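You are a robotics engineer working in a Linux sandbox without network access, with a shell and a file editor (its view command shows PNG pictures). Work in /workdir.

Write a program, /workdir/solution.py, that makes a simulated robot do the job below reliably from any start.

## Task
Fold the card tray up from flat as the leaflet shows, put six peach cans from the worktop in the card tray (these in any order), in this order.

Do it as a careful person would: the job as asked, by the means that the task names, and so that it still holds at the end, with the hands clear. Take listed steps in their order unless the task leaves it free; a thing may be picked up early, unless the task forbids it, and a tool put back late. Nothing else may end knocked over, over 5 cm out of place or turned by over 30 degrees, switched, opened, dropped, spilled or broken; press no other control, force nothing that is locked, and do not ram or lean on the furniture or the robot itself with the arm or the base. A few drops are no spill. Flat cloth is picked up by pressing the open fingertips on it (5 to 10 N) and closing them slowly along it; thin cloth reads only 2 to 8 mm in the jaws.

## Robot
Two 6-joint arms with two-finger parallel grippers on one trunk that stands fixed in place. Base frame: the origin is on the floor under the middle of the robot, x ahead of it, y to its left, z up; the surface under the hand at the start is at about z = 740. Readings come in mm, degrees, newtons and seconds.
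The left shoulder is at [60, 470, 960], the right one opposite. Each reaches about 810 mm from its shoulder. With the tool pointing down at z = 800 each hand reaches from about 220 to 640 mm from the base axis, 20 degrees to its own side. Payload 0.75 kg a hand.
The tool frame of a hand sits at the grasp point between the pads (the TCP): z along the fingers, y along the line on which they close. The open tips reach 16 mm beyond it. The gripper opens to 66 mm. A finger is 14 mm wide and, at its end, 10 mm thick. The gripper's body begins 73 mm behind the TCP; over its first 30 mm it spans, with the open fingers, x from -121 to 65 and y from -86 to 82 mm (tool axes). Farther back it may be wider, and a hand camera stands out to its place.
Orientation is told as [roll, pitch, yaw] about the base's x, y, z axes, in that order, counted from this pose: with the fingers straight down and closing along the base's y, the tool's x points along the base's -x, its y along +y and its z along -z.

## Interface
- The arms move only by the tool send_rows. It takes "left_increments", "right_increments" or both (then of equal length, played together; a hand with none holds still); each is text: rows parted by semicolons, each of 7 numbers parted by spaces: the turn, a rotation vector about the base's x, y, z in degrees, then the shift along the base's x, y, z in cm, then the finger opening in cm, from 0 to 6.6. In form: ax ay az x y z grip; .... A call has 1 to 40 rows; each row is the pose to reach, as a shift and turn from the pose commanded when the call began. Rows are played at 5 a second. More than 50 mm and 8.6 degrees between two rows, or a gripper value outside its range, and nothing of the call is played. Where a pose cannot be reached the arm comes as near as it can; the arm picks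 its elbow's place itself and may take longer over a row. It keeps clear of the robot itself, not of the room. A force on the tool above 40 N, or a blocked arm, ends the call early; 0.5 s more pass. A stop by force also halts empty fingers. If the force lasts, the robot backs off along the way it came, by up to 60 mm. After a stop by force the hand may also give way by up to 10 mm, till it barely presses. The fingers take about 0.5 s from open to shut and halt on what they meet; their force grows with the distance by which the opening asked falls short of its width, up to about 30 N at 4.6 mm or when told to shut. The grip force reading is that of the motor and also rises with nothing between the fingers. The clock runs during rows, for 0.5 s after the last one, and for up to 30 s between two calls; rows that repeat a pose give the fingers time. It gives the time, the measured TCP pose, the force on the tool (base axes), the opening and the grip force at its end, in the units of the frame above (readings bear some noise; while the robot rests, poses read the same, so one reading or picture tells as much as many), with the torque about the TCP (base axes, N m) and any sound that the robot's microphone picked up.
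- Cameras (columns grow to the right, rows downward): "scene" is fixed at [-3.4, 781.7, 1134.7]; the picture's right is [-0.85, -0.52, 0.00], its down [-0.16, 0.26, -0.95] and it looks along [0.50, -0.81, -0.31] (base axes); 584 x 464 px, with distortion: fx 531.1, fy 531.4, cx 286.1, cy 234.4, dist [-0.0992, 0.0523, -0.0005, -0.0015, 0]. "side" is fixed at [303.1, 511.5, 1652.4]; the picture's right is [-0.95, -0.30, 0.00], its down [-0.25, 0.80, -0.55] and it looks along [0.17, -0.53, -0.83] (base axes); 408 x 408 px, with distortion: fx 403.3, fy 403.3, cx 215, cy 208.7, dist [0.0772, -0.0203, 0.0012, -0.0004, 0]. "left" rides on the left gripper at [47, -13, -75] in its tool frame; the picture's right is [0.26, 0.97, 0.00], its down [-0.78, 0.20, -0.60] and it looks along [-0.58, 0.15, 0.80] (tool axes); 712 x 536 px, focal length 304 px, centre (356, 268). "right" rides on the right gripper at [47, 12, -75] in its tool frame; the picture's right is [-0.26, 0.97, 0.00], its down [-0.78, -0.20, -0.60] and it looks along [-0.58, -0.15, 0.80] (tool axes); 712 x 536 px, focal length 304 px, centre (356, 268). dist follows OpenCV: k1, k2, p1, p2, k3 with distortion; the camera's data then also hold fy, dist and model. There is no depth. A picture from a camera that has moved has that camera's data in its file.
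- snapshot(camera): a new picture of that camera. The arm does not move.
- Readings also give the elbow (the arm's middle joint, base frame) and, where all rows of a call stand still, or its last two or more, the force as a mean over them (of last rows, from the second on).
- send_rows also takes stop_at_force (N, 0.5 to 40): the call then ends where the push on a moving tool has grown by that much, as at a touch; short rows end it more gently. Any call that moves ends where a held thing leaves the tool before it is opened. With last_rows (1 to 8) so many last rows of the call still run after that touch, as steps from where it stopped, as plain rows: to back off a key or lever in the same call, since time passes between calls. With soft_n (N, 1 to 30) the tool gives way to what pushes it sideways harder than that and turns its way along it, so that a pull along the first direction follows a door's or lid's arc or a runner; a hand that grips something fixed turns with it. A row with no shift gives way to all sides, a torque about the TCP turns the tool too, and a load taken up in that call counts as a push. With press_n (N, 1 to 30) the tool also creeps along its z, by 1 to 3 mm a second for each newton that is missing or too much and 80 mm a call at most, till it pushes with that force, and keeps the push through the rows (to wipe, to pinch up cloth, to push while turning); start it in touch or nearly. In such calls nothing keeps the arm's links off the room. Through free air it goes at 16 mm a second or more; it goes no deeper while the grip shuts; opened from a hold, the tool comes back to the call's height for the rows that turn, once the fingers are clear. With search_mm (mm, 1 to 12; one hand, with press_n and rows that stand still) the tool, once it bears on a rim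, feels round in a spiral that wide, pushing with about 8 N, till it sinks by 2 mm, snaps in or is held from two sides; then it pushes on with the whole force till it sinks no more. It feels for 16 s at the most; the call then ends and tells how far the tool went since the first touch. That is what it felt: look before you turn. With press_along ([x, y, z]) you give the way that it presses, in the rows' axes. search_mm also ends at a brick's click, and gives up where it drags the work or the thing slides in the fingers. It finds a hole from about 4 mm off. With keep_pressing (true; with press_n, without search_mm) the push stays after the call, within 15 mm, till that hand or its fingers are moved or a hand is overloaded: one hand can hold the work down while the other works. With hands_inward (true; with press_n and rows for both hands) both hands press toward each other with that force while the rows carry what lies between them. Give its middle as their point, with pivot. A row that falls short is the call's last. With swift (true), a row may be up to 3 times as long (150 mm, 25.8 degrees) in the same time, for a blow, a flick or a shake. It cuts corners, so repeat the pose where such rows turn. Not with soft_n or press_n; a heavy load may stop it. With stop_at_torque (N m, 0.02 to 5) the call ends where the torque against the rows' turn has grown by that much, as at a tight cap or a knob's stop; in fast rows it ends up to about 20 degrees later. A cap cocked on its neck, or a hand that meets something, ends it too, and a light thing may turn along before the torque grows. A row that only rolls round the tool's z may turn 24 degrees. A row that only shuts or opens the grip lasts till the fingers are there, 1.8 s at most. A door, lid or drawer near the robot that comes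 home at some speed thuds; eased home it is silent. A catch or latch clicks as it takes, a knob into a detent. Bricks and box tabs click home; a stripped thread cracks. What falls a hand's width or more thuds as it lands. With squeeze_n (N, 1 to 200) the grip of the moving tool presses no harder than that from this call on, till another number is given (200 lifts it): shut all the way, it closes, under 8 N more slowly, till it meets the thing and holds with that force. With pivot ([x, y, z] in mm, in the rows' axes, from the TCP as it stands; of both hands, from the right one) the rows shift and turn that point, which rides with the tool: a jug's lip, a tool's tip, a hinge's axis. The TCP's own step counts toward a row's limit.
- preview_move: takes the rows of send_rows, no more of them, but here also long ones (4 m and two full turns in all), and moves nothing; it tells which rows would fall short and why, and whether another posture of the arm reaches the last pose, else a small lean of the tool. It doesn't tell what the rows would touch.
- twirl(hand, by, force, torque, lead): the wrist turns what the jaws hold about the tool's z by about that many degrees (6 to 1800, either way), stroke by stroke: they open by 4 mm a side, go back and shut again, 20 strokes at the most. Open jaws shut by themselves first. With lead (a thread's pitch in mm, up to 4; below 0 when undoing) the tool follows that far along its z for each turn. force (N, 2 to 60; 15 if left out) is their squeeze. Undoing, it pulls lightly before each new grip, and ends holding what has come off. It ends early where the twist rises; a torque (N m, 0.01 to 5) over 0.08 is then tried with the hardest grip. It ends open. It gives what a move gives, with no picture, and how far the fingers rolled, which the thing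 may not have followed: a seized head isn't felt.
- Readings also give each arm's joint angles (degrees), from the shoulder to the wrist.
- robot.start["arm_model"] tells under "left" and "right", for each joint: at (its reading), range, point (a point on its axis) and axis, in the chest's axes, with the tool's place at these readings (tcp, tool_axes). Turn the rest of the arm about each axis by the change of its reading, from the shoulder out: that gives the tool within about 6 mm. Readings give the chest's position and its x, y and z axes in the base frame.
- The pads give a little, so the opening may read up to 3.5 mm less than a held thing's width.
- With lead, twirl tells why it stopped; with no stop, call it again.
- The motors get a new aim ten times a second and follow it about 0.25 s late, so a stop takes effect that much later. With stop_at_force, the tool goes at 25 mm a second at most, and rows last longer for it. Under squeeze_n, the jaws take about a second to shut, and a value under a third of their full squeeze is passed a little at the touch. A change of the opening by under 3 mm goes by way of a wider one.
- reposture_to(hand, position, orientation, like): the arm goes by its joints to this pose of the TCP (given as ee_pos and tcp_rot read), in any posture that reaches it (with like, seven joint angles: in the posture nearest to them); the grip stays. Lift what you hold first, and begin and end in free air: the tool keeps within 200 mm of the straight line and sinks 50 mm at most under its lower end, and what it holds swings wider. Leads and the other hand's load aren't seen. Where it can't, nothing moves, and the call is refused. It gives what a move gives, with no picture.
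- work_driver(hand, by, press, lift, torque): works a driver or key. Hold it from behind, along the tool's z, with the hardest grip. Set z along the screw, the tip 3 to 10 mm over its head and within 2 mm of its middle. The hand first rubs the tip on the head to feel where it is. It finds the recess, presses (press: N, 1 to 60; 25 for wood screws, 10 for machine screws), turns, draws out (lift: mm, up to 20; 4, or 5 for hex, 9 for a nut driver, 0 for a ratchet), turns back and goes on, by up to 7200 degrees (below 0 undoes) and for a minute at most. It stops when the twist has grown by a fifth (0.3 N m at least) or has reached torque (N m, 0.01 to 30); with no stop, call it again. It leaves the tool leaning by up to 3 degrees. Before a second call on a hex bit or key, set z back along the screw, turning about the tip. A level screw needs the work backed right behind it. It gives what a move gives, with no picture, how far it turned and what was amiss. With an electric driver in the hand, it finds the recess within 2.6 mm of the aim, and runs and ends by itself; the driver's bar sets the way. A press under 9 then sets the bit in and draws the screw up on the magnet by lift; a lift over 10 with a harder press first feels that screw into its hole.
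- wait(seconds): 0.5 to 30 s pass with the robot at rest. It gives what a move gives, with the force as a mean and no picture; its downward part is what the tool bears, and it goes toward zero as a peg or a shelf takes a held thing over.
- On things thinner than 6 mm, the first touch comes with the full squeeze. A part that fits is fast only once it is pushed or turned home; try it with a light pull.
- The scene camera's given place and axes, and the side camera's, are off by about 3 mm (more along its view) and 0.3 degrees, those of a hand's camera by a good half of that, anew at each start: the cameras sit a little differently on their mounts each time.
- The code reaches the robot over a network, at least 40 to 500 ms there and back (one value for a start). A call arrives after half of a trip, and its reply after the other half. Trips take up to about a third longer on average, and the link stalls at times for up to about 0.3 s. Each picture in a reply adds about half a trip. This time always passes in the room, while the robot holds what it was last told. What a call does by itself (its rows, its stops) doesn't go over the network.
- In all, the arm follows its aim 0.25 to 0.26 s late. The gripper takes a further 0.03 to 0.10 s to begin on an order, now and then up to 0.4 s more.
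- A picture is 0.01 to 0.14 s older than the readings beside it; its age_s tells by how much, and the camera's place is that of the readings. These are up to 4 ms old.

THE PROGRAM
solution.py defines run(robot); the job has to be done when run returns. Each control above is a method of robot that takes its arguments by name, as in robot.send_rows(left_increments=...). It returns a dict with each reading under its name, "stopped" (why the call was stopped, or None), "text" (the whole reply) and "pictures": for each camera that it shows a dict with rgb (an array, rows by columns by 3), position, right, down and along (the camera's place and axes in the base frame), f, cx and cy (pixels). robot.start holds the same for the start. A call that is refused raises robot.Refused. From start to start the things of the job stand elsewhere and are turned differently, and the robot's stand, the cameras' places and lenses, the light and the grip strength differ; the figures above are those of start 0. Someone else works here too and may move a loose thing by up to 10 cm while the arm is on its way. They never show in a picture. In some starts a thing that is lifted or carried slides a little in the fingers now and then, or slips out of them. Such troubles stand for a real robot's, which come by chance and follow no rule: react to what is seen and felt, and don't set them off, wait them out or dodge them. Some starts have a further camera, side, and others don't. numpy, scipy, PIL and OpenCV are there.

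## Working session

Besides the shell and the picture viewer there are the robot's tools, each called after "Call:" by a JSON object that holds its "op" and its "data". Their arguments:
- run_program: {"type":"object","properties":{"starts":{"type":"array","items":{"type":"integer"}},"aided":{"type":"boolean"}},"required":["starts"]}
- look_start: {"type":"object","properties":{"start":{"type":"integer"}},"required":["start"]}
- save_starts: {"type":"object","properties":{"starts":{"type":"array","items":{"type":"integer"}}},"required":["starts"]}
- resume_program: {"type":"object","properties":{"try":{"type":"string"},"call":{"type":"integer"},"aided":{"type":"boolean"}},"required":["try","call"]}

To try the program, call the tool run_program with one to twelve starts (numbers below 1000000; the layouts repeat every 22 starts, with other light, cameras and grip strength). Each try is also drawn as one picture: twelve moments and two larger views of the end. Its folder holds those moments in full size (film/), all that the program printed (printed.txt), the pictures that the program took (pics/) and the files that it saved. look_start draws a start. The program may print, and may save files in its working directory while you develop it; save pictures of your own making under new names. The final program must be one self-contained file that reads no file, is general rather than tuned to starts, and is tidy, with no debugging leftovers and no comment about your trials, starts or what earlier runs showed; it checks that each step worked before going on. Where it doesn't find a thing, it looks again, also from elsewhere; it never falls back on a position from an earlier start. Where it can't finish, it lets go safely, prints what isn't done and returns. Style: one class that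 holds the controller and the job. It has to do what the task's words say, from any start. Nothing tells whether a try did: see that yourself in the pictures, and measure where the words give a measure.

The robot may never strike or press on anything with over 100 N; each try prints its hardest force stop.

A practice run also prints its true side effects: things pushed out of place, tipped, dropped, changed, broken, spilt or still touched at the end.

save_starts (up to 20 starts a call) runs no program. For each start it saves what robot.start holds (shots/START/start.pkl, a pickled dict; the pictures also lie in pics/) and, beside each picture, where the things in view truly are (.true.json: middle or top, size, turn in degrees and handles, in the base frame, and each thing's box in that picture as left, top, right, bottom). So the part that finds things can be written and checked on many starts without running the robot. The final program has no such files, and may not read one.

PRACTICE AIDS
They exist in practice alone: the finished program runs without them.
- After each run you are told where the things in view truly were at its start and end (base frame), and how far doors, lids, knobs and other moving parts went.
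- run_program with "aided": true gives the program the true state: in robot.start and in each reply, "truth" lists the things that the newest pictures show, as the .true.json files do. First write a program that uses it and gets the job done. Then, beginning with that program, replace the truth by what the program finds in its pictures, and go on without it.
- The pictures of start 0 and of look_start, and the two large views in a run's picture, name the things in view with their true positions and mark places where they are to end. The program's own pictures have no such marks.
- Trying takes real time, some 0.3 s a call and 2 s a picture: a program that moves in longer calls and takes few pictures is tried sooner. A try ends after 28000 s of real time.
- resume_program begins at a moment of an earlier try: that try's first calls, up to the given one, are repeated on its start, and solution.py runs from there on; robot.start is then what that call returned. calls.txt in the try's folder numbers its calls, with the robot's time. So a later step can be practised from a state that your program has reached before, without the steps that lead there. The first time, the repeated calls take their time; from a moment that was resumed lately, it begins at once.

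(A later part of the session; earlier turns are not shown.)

```bash
cd /workdir; python3 - <<'E'
import glob,os
for r in ('050_start11','050_start14'):
    fs=sorted(glob.glob(f'runs/{r}/snap*'),key=os.path.getmtime); t=[os.path.getmtime(f) for f in fs]
    import time; print(r,len(fs),time.ctime(t[0]),time.ctime(t[-1]))
    fs=sorted(glob.glob(f'runs/{r}/snap*'),key=lambda f:int(os.path.basename(f)[4:].split('_')[0]))
    print([(os.path.basename(a)[4:-4],round(os.path.getmtime(a)-os.path.getmtime(b),1)) for b,a in zip(fs[40:62],fs[41:])])
E
grep -v "^STATE" runs/050_start14/log.txt | sed 's/the force on the tool passed.*//; s/  */ /g' | grep -v '!!.*stopped' | grep -E "==|INTERR|dragged|plan|grip|over|down|pinch|held|click|seated| off " | cut -c1-130; nproc; uptime
```

```text
050_start11 208 Mon Dec 21 12:48:26 2026 Mon Dec 21 13:14:07 2026
[('070_right', 2.3), ('073_side', 14.8), ('075_side', 7.4), ('078_side', 22.7), ('082_scene', 26.1), ('083_left', 2.3), ('084_right', 2.4), ('086_scene', 12.2), ('087_right', 2.4), ('088_left', 2.1), ('091_side', 13.2), ('093_side', 6.2), ('095_side', 5.6), ('097_side', 5.7), ('099_side', 5.5), ('101_side', 46.1), ('104_scene', 10.2), ('105_left', 1.9), ('106_right', 2.0), ('108_scene', 7.7), ('109_left', 1.7), ('110_right', 2.0)]
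050_start14 363 Mon Dec 21 12:48:24 2026 Mon Dec 21 13:29:10 2026
[('070_side', 14.4), ('072_side', 7.1), ('075_side', 20.7), ('078_scene', 9.3), ('079_left', 2.0), ('080_right', 2.0), ('082_scene', 9.7), ('083_left', 2.1), ('084_right', 2.1), ('087_side', 13.7), ('089_side', 6.6), ('092_side', 20.8), ('100_scene', 30.5), ('101_left', 1.7), ('102_right', 2.1), ('104_scene', 12.1), ('105_left', 1.9), ('106_right', 2.2), ('109_side', 14.3), ('111_side', 6.9), ('114_side', 21.4), ('118_scene', 22.5)]
 32 dragged l(31,75,5) lag(-8,-12,-0) F20 g0 r(-40,-103,6) lag(4,-8,-1) F20 g0 | 405,40,-3 
37 == ('crack_wall', 1)
 46 pinch l(93,94,11) lag(3,-2,1) F25 g50 r(94,-92,12) lag(2,0,1) F22 g49 | 406,36,-3 
 58 dragged l(33,86,4) lag(-6,-10,-0) F20 g0 r(-37,-91,4) lag(3,-6,-1) F20 g0 | 402,33,-3 
63 == ('crack_wall', 1)
 72 pinch l(98,94,13) lag(-1,-2,-0) F23 g61 r(97,-94,13) lag(-1,2,-1) F21 g59 | 402,30,-3 W+18
 75 pinch l(91,94,14) lag(4,-2,2) F24 g50 r(91,-93,15) lag(3,1,2) F24 g50 | 402,30,-3 W+5
80 == ('crack_wall', 1)
 89 pinch l(98,95,13) lag(-1,-3,-1) F20 g60 r(97,-94,13) lag(-1,2,-0) F23 g58 | 402,30,-3 W+22
 92 pinch l(95,95,16) lag(-1,-3,0) F22 g58 r(95,-94,16) lag(-1,2,0) F23 g58 | 401,30,-3 W+30
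94 INTERRUPTED stopped in row 2 (right hand): 
102 == ('crack_wall', 1)
 111 pinch l(97,93,13) lag(-0,-1,-0) F22 g58 r(96,-94,12) lag(-0,2,0) F23 g57 | 403,30,-2 W+32
 114 pinch l(95,93,16) lag(-0,-1,0) F22 g56 r(95,-94,16) lag(0,2,0) F21 g55 | 403,30,-2 W+40
120 == ('raise_wall', 1)
 137 held l(13,52,26) lag(8,3,6) F10 g41 | 400,30,-2 W+159 E++-73
142 == ('crack_wall', -1)
 151 pinch l(-97,94,13) lag(1,-2,-0) F22 g58 r(-98,-94,13) lag(2,2,-1) F23 g60 | 395,23,-2 W-18
 154 pinch l(-92,94,15) lag(-3,-2,1) F14 g49 r(-93,-94,16) lag(-2,2,1) F19 g51 | 395,23,-2 W-5
159 == ('crack_wall', -1)
 168 pinch l(-98,93,12) lag(1,-1,0) F20 g58 r(-98,-94,13) lag(1,2,-1) F20 g59 | 399,23,-3 W-24
 171 pinch l(-95,94,16) lag(0,-1,0) F19 g57 r(-96,-94,17) lag(1,2,-0) F20 g58 | 399,23,-3 W-32
177 == ('crack_wall', -1)
 186 pinch l(-96,95,12) lag(-0,-3,-0) F24 g56 r(-97,-94,13) lag(1,2,-0) F22 g57 | 403,22,-3 W-32
 189 pinch l(-94,95,16) lag(-1,-3,1) F20 g55 r(-95,-94,16) lag(-0,2,0) F21 g56 | 404,22,-3 W-40
195 == ('raise_wall', -1)
 212 held r(-20,-17,32) lag(-2,-1,-0) F11 g41 | 409,22,-3 W-149 E-+-38 E---38
217 == ('turn_ears', 1)
236 == ('turn_ears', -1)
255 == ('crack_end', -1)
 263 pinch r(-1,-191,14) lag(1,1,-0) F17 g59 | 398,26,-2 T-13 I-12
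 265 pinch r(-1,-189,19) lag(1,1,-1) F16 g58 | 398,26,-2 T-20 I-15
272 == ('raise_end', -1)
292 == ('roll_end', -1)
 !! 313 ['heard: click, click']
 317 off r(2,-109,74) lag(-2,1,1) F4 g40 | 398,34,-2 
 322 seated r(-0,-109,56) lag(0,2,-0) F22 g40 | 398,34,-2 T-90 I-90
333 INTERRUPTED stopped in row 5 (left hand): 
347 INTERRUPTED stopped in row 4 (right hand): 
361 INTERRUPTED stopped in row 4 (right hand): 
375 INTERRUPTED stopped in row 3 (right hand): 
383 == ('crack_end', 1)
 391 pinch l(1,189,13) lag(-1,0,1) F9 g48 | 408,43,-3 
396 == ('crack_end', 1)
 404 pinch l(0,189,13) lag(-0,0,1) F13 g47 | 407,38,-3 
409 == ('crack_end', 1)
 417 pinch l(-0,189,14) lag(-0,0,-0) F17 g58 | 409,29,-3 T+12 I+12
 419 pinch l(-0,187,19) lag(0,1,-1) F16 g57 | 409,29,-3 E-+83 T+19 I+15
426 == ('raise_end', 1)
446 == ('crack_end', 1)
 454 pinch l(-1,191,14) lag(0,-2,-0) F19 g58 | 406,25,-3 T+18 I+10
 456 pinch l(-1,189,19) lag(1,-2,-1) F17 g57 | 406,25,-3 T+24 I+14
463 == ('raise_end', 1)
483 == ('roll_end', 1)
 !! 506 ['heard: click, click']
 510 off l(1,109,77) lag(-1,-1,-2) F3 g40 | 409,16,-4 
 515 seated l(-3,109,57) lag(3,-2,-1) F23 g40 | 409,16,-4 T+89 I+90
526 == ('pack_can', 0)
526 plan left [309. 273. 740.3] (37, 0) 13 -38 -51 10
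 531 grip l(-126,253,54) lag(1,-2,2) F11 g52 | 409,16,-4 
 536 over l(37,-1,169) lag(1,0,-3) F12 g52 | 409,16,-4 
 538 down l(35,0,57) lag(2,-1,1) F4 g52 | 409,16,-4 
549 == ('pack_can', 0)
549 plan right [ 321. -345. 740.4] (37, 0) 13 -54 45 30
 554 grip r(-71,-366,55) lag(1,1,2) F6 g52 | 409,16,-4 
 559 over r(39,2,169) lag(0,0,-2) F9 g52 | 409,16,-4 
 561 down r(50,14,106) lag(-10,-11,-46) F21 g52 | 409,16,-4 
572 == ('pack_can', 0)
572 plan left [405. 327. 740.4] (37, 0) 14 57 -51 20
 577 grip l(-27,314,55) lag(-0,-1,1) F5 g52 | 409,16,-4 
 582 over l(39,-4,169) lag(-1,2,-3) F10 g52 | 409,16,-4 
 584 down l(48,-14,101) lag(-9,11,-42) F21 g52 | 409,16,-4 
595 == ('pack_can', 0)
595 plan right [ 411. -306. 740.4] (37, 0) 13 -55 45 30
 600 grip r(16,-326,57) lag(-0,2,0) F6 g52 | 409,16,-4 
 605 over r(38,1,171) lag(1,1,-4) F9 g52 | 414,22,-3 
 607 down r(50,16,104) lag(-10,-13,-44) F21 g52 | 414,22,-3 
618 == ('pack_can', 0)
618 plan right [ 504. -297. 740.5] (37, 0) 13 -39 44 30
 623 grip r(110,-313,55) lag(0,1,1) F5 g52 | 414,22,-3 
 628 over r(40,-0,171) lag(-1,3,-5) F10 g52 | 415,23,-3 
 630 down r(49,16,105) lag(-10,-12,-46) F21 g52 | 415,23,-3 
641 == ('pack_can', 0)
641 plan right [ 552. -108. 740.5] (37, 0) 13 56 45 30
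 646 grip r(142,-122,59) lag(0,1,-3) F6 g52 | 413,24,-2 
 651 over r(38,3,173) lag(1,-1,-7) F10 g52 | 413,24,-2 
 653 down r(42,4,65) lag(-2,-2,-6) F4 g52 | 428,31,4 W+85
664 == ('pack_can', 0)
664 plan left [612. 231. 740.5] (37, 0) 14 -23 -44 20
 669 grip l(189,189,57) lag(-1,-2,-1) F6 g52 | 428,31,4 
 674 over l(41,-1,171) lag(-3,-0,-5) F10 g52 | 428,31,4 
 676 down l(46,-11,96) lag(-7,9,-37) F20 g52 | 428,31,4 
687 == ('pack_can', 0)
687 plan right [375. -51. 740.5] (37, 0) 13 103 53 30
 692 grip r(-72,-73,66) lag(-5,-1,-9) F12 g64 | 421,37,2 
693 INTERRUPTED stopped in row 3 (right hand): the held thing left the tool; the commanded pose is now the measured one
2
 13:31:18 up  4:50,  0 users,  load average: 0.13, 0.18, 0.24
```

```bash
cd /workdir; wc -l tools/*.py; cat mk.sh; cat tools/core.py
```

```text
    15 tools/L.py
  1193 tools/all.py
  1265 tools/alldev.py
    18 tools/cal.py
    30 tools/cal2.py
    30 tools/col.py
   257 tools/core.py
    13 tools/crop.py
    72 tools/dev.py
    35 tools/dry.py
    34 tools/err.py
    43 tools/finger.py
    23 tools/geo.py
    26 tools/geo2.py
    21 tools/geo3.py
    25 tools/idfit.py
   186 tools/job_a_move.py
   273 tools/job_b_see.py
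   313 tools/job_c_fold.py
    71 tools/job_d_pack.py
    93 tools/job_e_run.py
    21 tools/kfit.py
    26 tools/lay.py
   109 tools/lib.py
    42 tools/lib2.py
    17 tools/mont.py
     9 tools/plot.py
    17 tools/rect.py
    81 tools/shape.py
    11 tools/sum.py
     8 tools/t1.py
    13 tools/t_cans.py
    10 tools/t_find.py
  4400 total
#!/bin/bash
cd /workdir; cat tools/core.py tools/job_*.py > tools/all.py; cat tools/all.py tools/dev.py > tools/alldev.py; cat tools/alldev.py "$1" > solution.py
from collections import Counter, namedtuple
from contextlib import suppress
from itertools import pairwise, product

import cv2
import numpy as np
from scipy.ndimage import map_coordinates
from scipy.spatial.transform import Rotation

SIDE = {"left": 1, "right": -1}
HAND = {1: "left", -1: "right"}

# Arm: waist, shoulder, elbow, forearm roll, wrist pitch, wrist roll.
Q_LOW = np.array([-175.0, -104, 2, -175, -105, -175])
Q_HIGH = np.array([175.0, 70, 178, 175, 126, 175])
FRICTION = np.array([0.17, 1.2, 0.45, 0.1, 0.25, 0.1])  # degrees by which a joint trails
SAG = np.array([0, 1.285, 0.59, 4.5, 2.5, 0])  # degrees per metre of weighted lever
STIFFNESS = np.array([2.7, 4.2, 4.0, 1.2, 2.2, 0.5])  # N m per degree
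TOOL_DOWN = np.diag([-1.0, 1, -1])
WRIST_TO_TOOL = np.array([[0, 0, 1.0], [0, 1, 0], [-1, 0, 0]])
TIP = np.array([0, 0, 15.0])  # middle of the shut fingertips, tool frame
TIP_HALF_WIDTH, TIP_THICKNESS = 5.3, 7.0
FINGER_OUTLINE = np.array([[13.18, 14.31, -10.3], [9.25, -0.31, 14.56],
                           [-0.67, -0.6, 13.9], [-12.81, 2.77, -19.74]])

# Blank, lying flat: x across it, y along it, origin under its middle.
CARD = 3.0
WALL_X, WALL_EDGE = 76.5, 129.5
EAR_Y, END_Y, TOP_Y, INNER_Y, INNER_EDGE = 110.0, 113.3, 166.6, 173.3, 224.4

END_PARTS = ("outer", "top", "inner")
CAN_RADIUS, CAN_HEIGHT, CARRY = 26.5, 90.0, 108.0
PLACES = [(x, y) for y in (0, 66, -66) for x in (37, -37)]  # of the cans in the tray

# Kinds of pixel, their hues (red against green, green against blue), and what each says for card or can.
GREY, WOOD, ORANGE, PINK, RED, WHITE = range(6)
HUES = np.float32([(0, 0), (0.08, 0.13), (0.24, 0.14), (0.19, -0.01), (0.35, 0.01)])
CARD_EVIDENCE = np.float32([0, -1, 0, 0.3, 1, -0.7])
CAN_EVIDENCE = np.float32([0, -1, 1, 0, 0, 0])
CELL = 3.0
GRID = np.dstack(np.meshgrid(np.arange(120, 900, CELL), np.arange(-600, 600, CELL), indexing="ij"))
END_SHAPES = [(0, 0), (15, 0), (35, 15), (55, 55), (90, 50), (90, 90)]  # top and inner crease

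# Places in the vector of unknowns.
ARM = {"left": 0, "right": 17}  # joint offsets 6, stand 5, camera mount 6
FIXED = {"scene": 34, "side": 40}
SHAKE, TRAY, FOLDS = 46, 52, 58
PLACE = TRAY + np.array([0, 1, 5])  # x, y and yaw of the tray


def turn(axis, degrees):
    c, s = np.cos(np.radians(degrees)), np.sin(np.radians(degrees))
    return np.array({"x": [[1, 0, 0], [0, c, -s], [0, s, c]],
                     "y": [[c, 0, s], [0, 1, 0], [-s, 0, c]],
                     "z": [[c, -s, 0], [s, c, 0], [0, 0, 1]]}[axis])


def to_vector(matrix):
    return np.degrees(Rotation.from_matrix(matrix).as_rotvec())


def to_matrix(vector):
    return Rotation.from_rotvec(np.radians(vector)).as_matrix()


def from_angles(a):
    return turn("z", a[2]) @ turn("y", a[1]) @ turn("x", a[0]) @ TOOL_DOWN


def unit(v):
    return np.asarray(v, float) / np.linalg.norm(v)


def unit_rows(v):
    return v / np.linalg.norm(v, axis=-1, keepdims=True)


def wrap(degrees):
    return (degrees + 180) % 360 - 180


def tool_axes(along, closing):
    """Tool axes from the way the fingers point and the line on which they close."""
    z = unit(along)
    y = unit(closing - z * (z @ closing))
    return np.column_stack([np.cross(y, z), y, z])


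def shoulder(hand):
    return np.array([60.0, 470 * SIDE[hand], 960])


def links(hand, q):
    """Axes of the upper arm, the forearm, the rolled forearm and the wrist."""
    s = SIDE[hand]
    upper = turn("z", -s * q[0]) @ turn("y", q[1])
    fore = upper @ turn("y", q[2] - 90)
    rolled = fore @ turn("x", -s * q[3])
    return upper, fore, rolled, rolled @ turn("y", q[4]) @ turn("x", -s * q[5])


def forward(hand, q):
    upper, fore, _, wrist = links(hand, q)
    p = shoulder(hand) + upper @ [60, 0, 300] + 300 * fore[:, 0] + 199.7 * wrist[:, 0]
    return p, wrist @ WRIST_TO_TOOL


def inverse(hand, p, axes, near=None):
    """Joint angles for a tool pose, or None if it lies beyond reach."""
    s, upper, crook = SIDE[hand], np.hypot(60, 300), np.degrees(np.arctan2(60, 300))
    w = p - 199.7 * axes[:, 2] - shoulder(hand)
    cos = (w @ w - upper ** 2 - 300 ** 2) / (2 * upper * 300)
    if abs(cos) > 1:
        return None
    bend = np.arccos(cos)
    lean = np.arctan2(np.hypot(w[0], w[1]), w[2]) - np.arctan2(300 * np.sin(bend), upper + 300 * cos)
    q = [-s * np.degrees(np.arctan2(w[1], w[0])), np.degrees(lean) - crook, np.degrees(bend) + crook]
    m = (turn("z", -s * q[0]) @ turn("y", q[1] + q[2] - 90)).T @ axes @ WRIST_TO_TOOL.T
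    a, b, c = np.degrees([np.arctan2(m[1, 0], -m[2, 0]), np.arccos(np.clip(m[0, 0], -1, 1)),
                          np.arctan2(m[0, 1], m[0, 2])])
    both = [np.array(q + [-s * a, b, -s * c]), np.array(q + [wrap(180 - s * a), -b, wrap(180 - s * c)])]
    return both[0] if near is None else min(both, key=lambda o: np.abs(o - near).sum())


def joint_room(q):
    """Degrees left to the nearest joint limit or to a stretched elbow."""
    return -99 if q is None else min((q - Q_LOW).min(), (Q_HIGH - q).min(), q[2] - 22)


def sag(hand, q):
    upper, fore, rolled, wrist = links(hand, q)
    elbow, arm, tool = upper @ [60, 0, 300], 300 * fore[:, 0], 100 * wrist[:, 0]
    levers = np.array([0 * arm, 3 * elbow + 2 * arm + tool, 2 * arm + tool, tool, tool, 0 * arm])
    about = np.array([upper[:, 1]] * 3 + [-SIDE[hand] * fore[:, 0]] + [rolled[:, 1]] * 2)
    return SAG * (np.cross(levers, [0, 0, -1e-3]) * about).sum(1)


def give(hand, q, push):
    """Degrees by which the joints yield when the fingertips push with this force."""
    p, axes = forward(hand, q)
    moved = [forward(hand, q + d) for d in np.eye(6) * 0.01]
    return np.array([(b + a @ TIP - p - axes @ TIP) @ push for b, a in moved]) / np.radians(10) / STIFFNESS


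def hand_balls(row):
    """Balls (middle, radius) that cover a gripper in this pose."""
    balls = [(0, s * (row.grip / 2 + 3.5 + 0.29 * d), 15 - d, 5 + 0.2 * d) for s in (1, -1) for d in (4, 15, 28, 43, 60, 78)]
    balls += [(0, y, -90, 23) for y in (-63, -32, 0, 32, 63)]
    balls += [(42, 0, -85, 32), (-96, 0, -110, 32), (-55, 0, -112, 26), (0, 0, -130, 42), (0, 0, -185, 42)]
    balls = np.array(balls)
    return row.p + balls[:, :3] @ row.axes.T, balls[:, 3]


def gap_between(one, other):
    (a, size_a), (b, size_b) = hand_balls(one), hand_balls(other)
    return (np.linalg.norm(a[:, None] - b, axis=2) - size_a[:, None] - size_b).min()


def gap_to_cans(row, cans):
    """How near a gripper comes to cans that stand at these points."""
    middles, sizes = hand_balls(row)
    d = middles[:, None] - np.reshape(cans, (-1, 3))
    out, up = np.hypot(d[..., 0], d[..., 1]) - CAN_RADIUS, d[..., 2] - CAN_HEIGHT
    gaps = np.hypot(np.maximum(out, 0), np.maximum(up, 0)) + np.minimum(np.maximum(out, up), 0) - sizes[:, None]
    return gaps.min(initial=999)


def make_panels():
    """name: (parent, point on the crease, crease axis, outline, cut edges), all as lying flat."""
    def mirrored(half, axis):
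        flip = [-1, 1] if axis == "x" else [1, -1]
        return np.array(half + [np.multiply(p, flip) for p in half[::-1]], float)

    base = mirrored([(WALL_X, -END_Y), (WALL_X, END_Y)], "x")
    wall = mirrored([(WALL_X, EAR_Y), (WALL_EDGE, EAR_Y)], "y")
    ear = np.array([(127.5, EAR_Y), (124.3, 157.7), (111.7, 182.5), (83.5, 182.5), (79.5, 178.5), (79.5, EAR_Y)])
    outer = mirrored([(78, END_Y), (78, TOP_Y)], "x")
    top = mirrored([(74, TOP_Y), (74, INNER_Y)], "x")
    inner = mirrored([(74, INNER_Y), (70.9, INNER_EDGE), (55.5, INNER_EDGE), (53.5, 227.3), (27.5, 227.3),
                      (25.5, INNER_EDGE)], "x")
    panels = {("base",): (None, None, None, base, [])}
    for s in (1, -1):
        panels["wall", s] = (("base",), [s * WALL_X, 0], [0, -s, 0], wall * [s, 1], [1])
    for s in (1, -1):
        for k in (1, -1):
            panels["ear", k, s] = (("wall", k), [0, s * EAR_Y], [s, 0, 0], ear * [k, s], [0, 1, 2, 4])
        panels["outer", s] = (("base",), [0, s * END_Y], [s, 0, 0], outer * [1, s], [0, 2])
        panels["top", s] = (("outer", s), [0, s * TOP_Y], [s, 0, 0], top * [1, s], [])
        panels["inner", s] = (("top", s), [0, s * INNER_Y], [s, 0, 0], inner * [1, s], [0, 1, 5, 9, 10])
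    return panels


PANELS = make_panels()
FOLD = {name: FOLDS + i for i, name in enumerate(list(PANELS)[1:])}
FIRST_CORNERS = np.cumsum([len(panel[3]) for panel in PANELS.values()])[:-1]


def make_edge_points():
    """Points along cut edges and creases: panel number, place, outward direction, and for creases the side (else 0)."""
    found = []
    for number, (name, (_, _, _, outline, cuts)) in enumerate(PANELS.items()):
        creases = {"base": [0, 1, 2, 3], "top": [1, 3]}.get(name[0], [])
        for i, rim in [(i, 0) for i in cuts] + [*product(creases, (1, -1))]:
            a, b = outline[i], outline[(i + 1) % len(outline)]
            length, way = np.linalg.norm(b - a), unit(b - a)
            out = np.array([way[1], -way[0]])
            out *= np.sign(out @ (a - outline.mean(0)))
            found += [(number, *(a + way * t), 0, *out, 0, rim) for t in np.linspace(3, length - 3, int(length / 4))]
    found = np.array(found)
    return found[:, 0].astype(int), found[:, 1:4], found[:, 4:7], found[:, 7]


EDGE_PANEL, EDGE_POINT, EDGE_OUT, EDGE_RIM = make_edge_points()


def place_panels(x):
    """For each panel the axes and the origin that carry its flat middle plane into the room."""
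    axes = to_matrix([x[TRAY + 3], x[TRAY + 4], 0]) @ turn("z", x[TRAY + 5])
    placed = {("base",): (axes, x[TRAY:TRAY + 3] + axes[:, 2] * CARD / 2)}
    for name, index in FOLD.items():
        parent, point, axis = PANELS[name][:3]
        (axes, origin), point = placed[parent], np.array([*point, 0.0])
        fold = turn("x", axis[0] * x[index]) if axis[0] else turn("y", axis[1] * x[index])
        placed[name] = (axes @ fold, origin + axes @ (point - fold @ point))
    return placed


def project(pic, camera, points):
    d = (points - camera[0]) @ camera[1]
    depth = np.maximum(d[..., 2], 1)
    u, v = d[..., 0] / depth, d[..., 1] / depth
    if "dist" in pic:
        k1, k2, p1, p2, k3 = pic["dist"]
        r = np.minimum(u * u + v * v, 1)
        grow = 1 + r * (k1 + r * (k2 + r * k3))
        u, v = u * grow + 2 * p1 * u * v + p2 * (r + 2 * u * u), v * grow + p1 * (r + 2 * v * v) + 2 * p2 * u * v
    return np.stack([pic["f"] * u + pic["cx"] - 0.5, pic.get("fy", pic["f"]) * v + pic["cy"] - 0.5], -1)


def sample(image, pixels, outside=np.nan):
    return map_coordinates(image, [pixels[..., 1], pixels[..., 0]], order=1, cval=outside)


Row = namedtuple("Row", "p axes grip push", defaults=[None] * 4)  # TCP, tool axes, opening, force to exert


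def raised(row, height):
    """The same row that much higher, and with no force."""
    return row._replace(p=row.p + [0, 0, height], push=np.zeros(3))


class Unfinished(Exception):
    """A step could not be done."""


class Interrupted(Exception):
    """A move was stopped on its way."""
```

```bash
cd /workdir; cat tools/job_a_move.py
```

```text
class TrayJob:
    """Folds the card tray and fills it with the cans."""

    def __init__(self, robot):
        self.robot = robot
        self.reading = robot.start
        self.commanded = {h: self.read_pose(h) for h in SIDE}
        self.aim = {h: Row(*self.read_pose(h), 66.0, np.zeros(3)) for h in SIDE}
        self.driven = {h: self.read_joints(h) for h in SIDE}
        self.heading = {h: np.zeros(6) for h in SIDE}
        self.clicks = 0
        self.locked, self.cracked, self.tries = set(), set(), Counter()
        self.cans, self.table_edge = [], None
        self.mount = {}
        for hand in SIDE:
            pic, (p, axes) = robot.start["pictures"][hand], self.read_pose(hand)
            self.mount[hand] = (axes.T @ (pic["position"] - p), axes.T @ self.given_camera(pic)[1])
        arm = [1.5] * 6 + [2.5] * 3 + [0.3] * 2 + [1.7] * 3 + [0.2] * 3
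        fixed = [4.0] * 3 + [0.35] * 3
        self.x = np.zeros(FOLDS + len(FOLD))
        self.x[TRAY + 2] = 740
        self.cov = np.diag(np.square(arm * 2 + fixed * 2 + [1] * 6 + [10, 10, 1, 0.05, 0.05, 3] + [0.1] * len(FOLD)))

    # ------------------------------------------------------------------ moving

    def read_pose(self, hand):
        return np.array(self.reading[hand + "_ee_pos"], float), from_angles(self.reading[hand + "_tcp_rot"])

    def read_joints(self, hand, pose=None):
        rough = np.delete(np.array(self.reading[hand + "_joint angles"], float), 2)
        q = inverse(hand, *(pose or self.read_pose(hand)), near=rough)
        return rough if q is None else q

    def true_tool(self, hand, q, x=None):
        """Where the tool really is when the joints read q."""
        error = (self.x if x is None else x)[ARM[hand]:]
        p, axes = forward(hand, q + error[:6])
        tilt = to_matrix([*error[9:11], 0])
        return shoulder(hand) + error[6:9] + tilt @ (p - shoulder(hand)), tilt @ axes

    def joints_for(self, hand, p, axes, near=None):
        """The joint readings at which the tool really has this pose."""
        error = self.x[ARM[hand]:]
        tilt = to_matrix([*error[9:11], 0])
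        q = inverse(hand, shoulder(hand) + tilt.T @ (p - shoulder(hand) - error[6:9]), tilt.T @ axes, near)
        return None if q is None else q - error[:6]

    def tool(self, hand):
        return self.true_tool(hand, self.read_joints(hand))

    def call(self, control, **arguments):
        reply = getattr(self.robot, control)(**arguments)
        if "left_ee_pos" in reply:
            self.reading = reply
        self.clicks += sum(line.count("click") for line in reply["text"].splitlines() if line.startswith("heard"))
        return reply

    def take_up(self, hand, position, angles):
        """Send an arm to an absolute pose; from then on its commanded pose is known."""
        pose = (np.array(position, float), from_angles(angles))
        q = inverse(hand, *pose)
        if joint_room(q) < 0:
            raise Unfinished(f"the {hand} arm cannot reach {np.round(position)}")
        self.call("reposture_to", hand=hand, position=list(pose[0]), orientation=list(angles), like=list(np.insert(q, 2, 0)))
        self.commanded[hand] = pose
        self.rest_aim(hand)

    def rest_aim(self, hand):
        self.aim[hand] = Row(*self.tool(hand), self.aim[hand].grip, np.zeros(3))
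        self.driven[hand] = self.read_joints(hand)

    def line(self, hand, stops, step=20.0, swing=5.0, start=None):
        """Rows along straight lines through stops; what a stop leaves out stays as it is."""
        a, rows = start or self.aim[hand], []
        for stop in stops:
            b = Row(*[old if new is None else new for old, new in zip(a, Row(*stop))])
            b = b._replace(p=np.asarray(b.p, float), push=np.asarray(b.push, float))
            change = to_vector(b.axes @ a.axes.T)
            n = int(np.ceil(max(np.linalg.norm(b.p - a.p) / step, np.linalg.norm(change) / swing,
                                np.linalg.norm(b.push - a.push) / 8, 0.5) - 1e-6))
            rows += [Row(a.p + (b.p - a.p) * t, to_matrix(change * t) @ a.axes, b.grip, a.push + (b.push - a.push) * t)
                     for t in np.arange(1, n + 1) / n]
            a = b
        return rows

    def swing(self, hand, p, axes, grip=None, start=None):
        """Rows that take the arm to a pose evenly in its joints."""
        a = start or self.aim[hand]
        q0 = self.joints_for(hand, a.p, a.axes, self.read_joints(hand))
        q1 = self.joints_for(hand, np.asarray(p, float), axes)
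        if joint_room(q1) < 0:
            raise Unfinished(f"the {hand} arm cannot reach {np.round(p)}")
        fine = [self.true_tool(hand, q) for q in np.linspace(q0, q1, 9)]
        size = max(max(np.linalg.norm(u[0] - v[0]) / 28, np.linalg.norm(to_vector(u[1] @ v[1].T)) / 7)
                   for u, v in zip(fine, fine[1:]))
        path = np.linspace(q0, q1, int(8 * size) + 2)[1:]
        return [Row(*self.true_tool(hand, q), a.grip if grip is None else grip, np.zeros(3)) for q in path]

    def commands_for(self, hand, rows):
        """Poses to command so that the soft, sticking joints follow the rows."""
        out = []
        for row in rows:
            q = self.joints_for(hand, row.p, row.axes, self.driven[hand])
            if joint_room(q) < 0:
                raise Unfinished(f"the {hand} arm cannot reach {np.round(row.p)}")
            q = q + give(hand, q, row.push) if row.push.any() else q
            self.heading[hand] = np.clip(self.heading[hand] + (q - self.driven[hand]) / 0.08, -1, 1)
            if row.push[2] < -10:
                self.heading[hand][1] = 1
            out.append(Row(*forward(hand, q + FRICTION * self.heading[hand] - sag(hand, q)), row.grip, np.zeros(3)))
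            self.driven[hand] = q
        self.aim[hand] = rows[-1]
        return out

    def least_gap(self, paths):
        """How near the hands would come to each other."""
        both = [paths.get(h) or [self.aim[h]] for h in SIDE]
        return min(gap_between(*(rows[min(i, len(rows) - 1)] for rows in both)) for i in range(max(map(len, both))))

    def play(self, paths, **options):
        """Play rows of one hand or of both together."""
        if self.least_gap(paths) < min(0, self.least_gap({}) - 1):
            raise Interrupted("the hands would meet")
        count = max(len(rows) for rows in paths.values())
        paths = {h: self.commands_for(h, rows + rows[-1:] * (count - len(rows))) for h, rows in paths.items()}
        fine = {h: [Row(*self.commanded[h], 0, np.zeros(3))] for h in paths}
        for i in range(count):
            steps = {h: (fine[h][-1], paths[h][i]) for h in paths}
            n = max(len(self.line(h, [b], 48, 8.3, a)) for h, (a, b) in steps.items())
            for h, (a, b) in steps.items():
                change = to_vector(b.axes @ a.axes.T)
                fine[h] += [b._replace(p=a.p + (b.p - a.p) * k / n, axes=to_matrix(change * k / n) @ a.axes)
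                            for k in range(1, n + 1)]
        for first in range(1, len(next(iter(fine.values()))), 40):
            texts = {}
            for hand, rows in fine.items():
                p0, axes0 = self.commanded[hand]
                numbers = [[*to_vector(row.axes @ axes0.T), *(row.p - p0) / 10, row.grip / 10]
                           for row in rows[first:first + 40]]
                texts[hand + "_increments"] = ";".join(" ".join(f"{v:.3f}" for v in row) for row in numbers)
                self.commanded[hand] = rows[first:first + 40][-1][:2]
            reply = self.call("send_rows", **texts, **options)
            if reply["stopped"] or "out of reach" in reply["text"]:
                for hand in SIDE:
                    q = self.read_joints(hand)
                    self.commanded[hand] = forward(hand, q - sag(hand, q))
                    self.rest_aim(hand)
                raise Interrupted(reply["stopped"] or "out of reach")

    def follow(self, paths, step=8.0, swing=3.0, hold=0, **options):
        """Take hands along straight lines through their stops."""
        rows = {h: self.line(h, stops, step, swing) for h, stops in paths.items()}
        self.play({h: r + r[-1:] * hold for h, r in rows.items()}, **options)

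    def go(self, goals, clear=85.0):
        """Take hands to their goals: straight up, over at a clear height, straight down; wide of each other if need be."""
        for wide in (0, 50, 120):
            paths = {}
            for hand in SIDE if wide else goals:
                goal = goals.get(hand, self.aim[hand])
                up, over = (raised(row, max(self.x[TRAY + 2] + clear - row.p[2], 0)) for row in (self.aim[hand], goal))
                out, back = (row._replace(p=row.p + [0, SIDE[hand] * wide, 0.5 * wide]) for row in (up, over))
                paths[hand] = (self.line(hand, [up, out][:1 + bool(wide)]), self.swing(hand, *back[:3], start=out),
                               self.line(hand, [over, goal][not wide:], start=back))
            counts = [max(len(parts[i]) for parts in paths.values()) for i in range(3)]
            paths = {h: sum((part + part[-1:] * (n - len(part)) for part, n in zip(parts, counts)), []) for h, parts in paths.items()}
            if self.least_gap(paths) > 8:
                break
        self.play(paths)

    def comfort(self, hand, row):
        """Degrees that the arm keeps in this pose from its limits and from a straight wrist."""
        q = self.joints_for(hand, row.p, row.axes)
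        return -99 if q is None else min(joint_room(q), q[4] - 10)

    def recover(self):
        """After a stop: let go of the card, lift the hands, and take up their commanded poses anew."""
        for hand in sorted(SIDE, key=lambda h: -self.aim[h].p[2]):
            grip = self.aim[hand].grip if self.has_can(hand) else max(self.reading[hand + "_grip_width"], 30)
            row = self.aim[hand]._replace(grip=min(grip, 66))
            with suppress(Interrupted, Unfinished):
                self.follow({hand: [row] * 3 + [raised(row, max(self.x[TRAY + 2] + 140 - row.p[2], 0))]}, 15, squeeze_n=200)
        for hand in SIDE:
            self.take_up(hand, self.read_pose(hand)[0] + [0, 0, 20], self.reading[hand + "_tcp_rot"])
```

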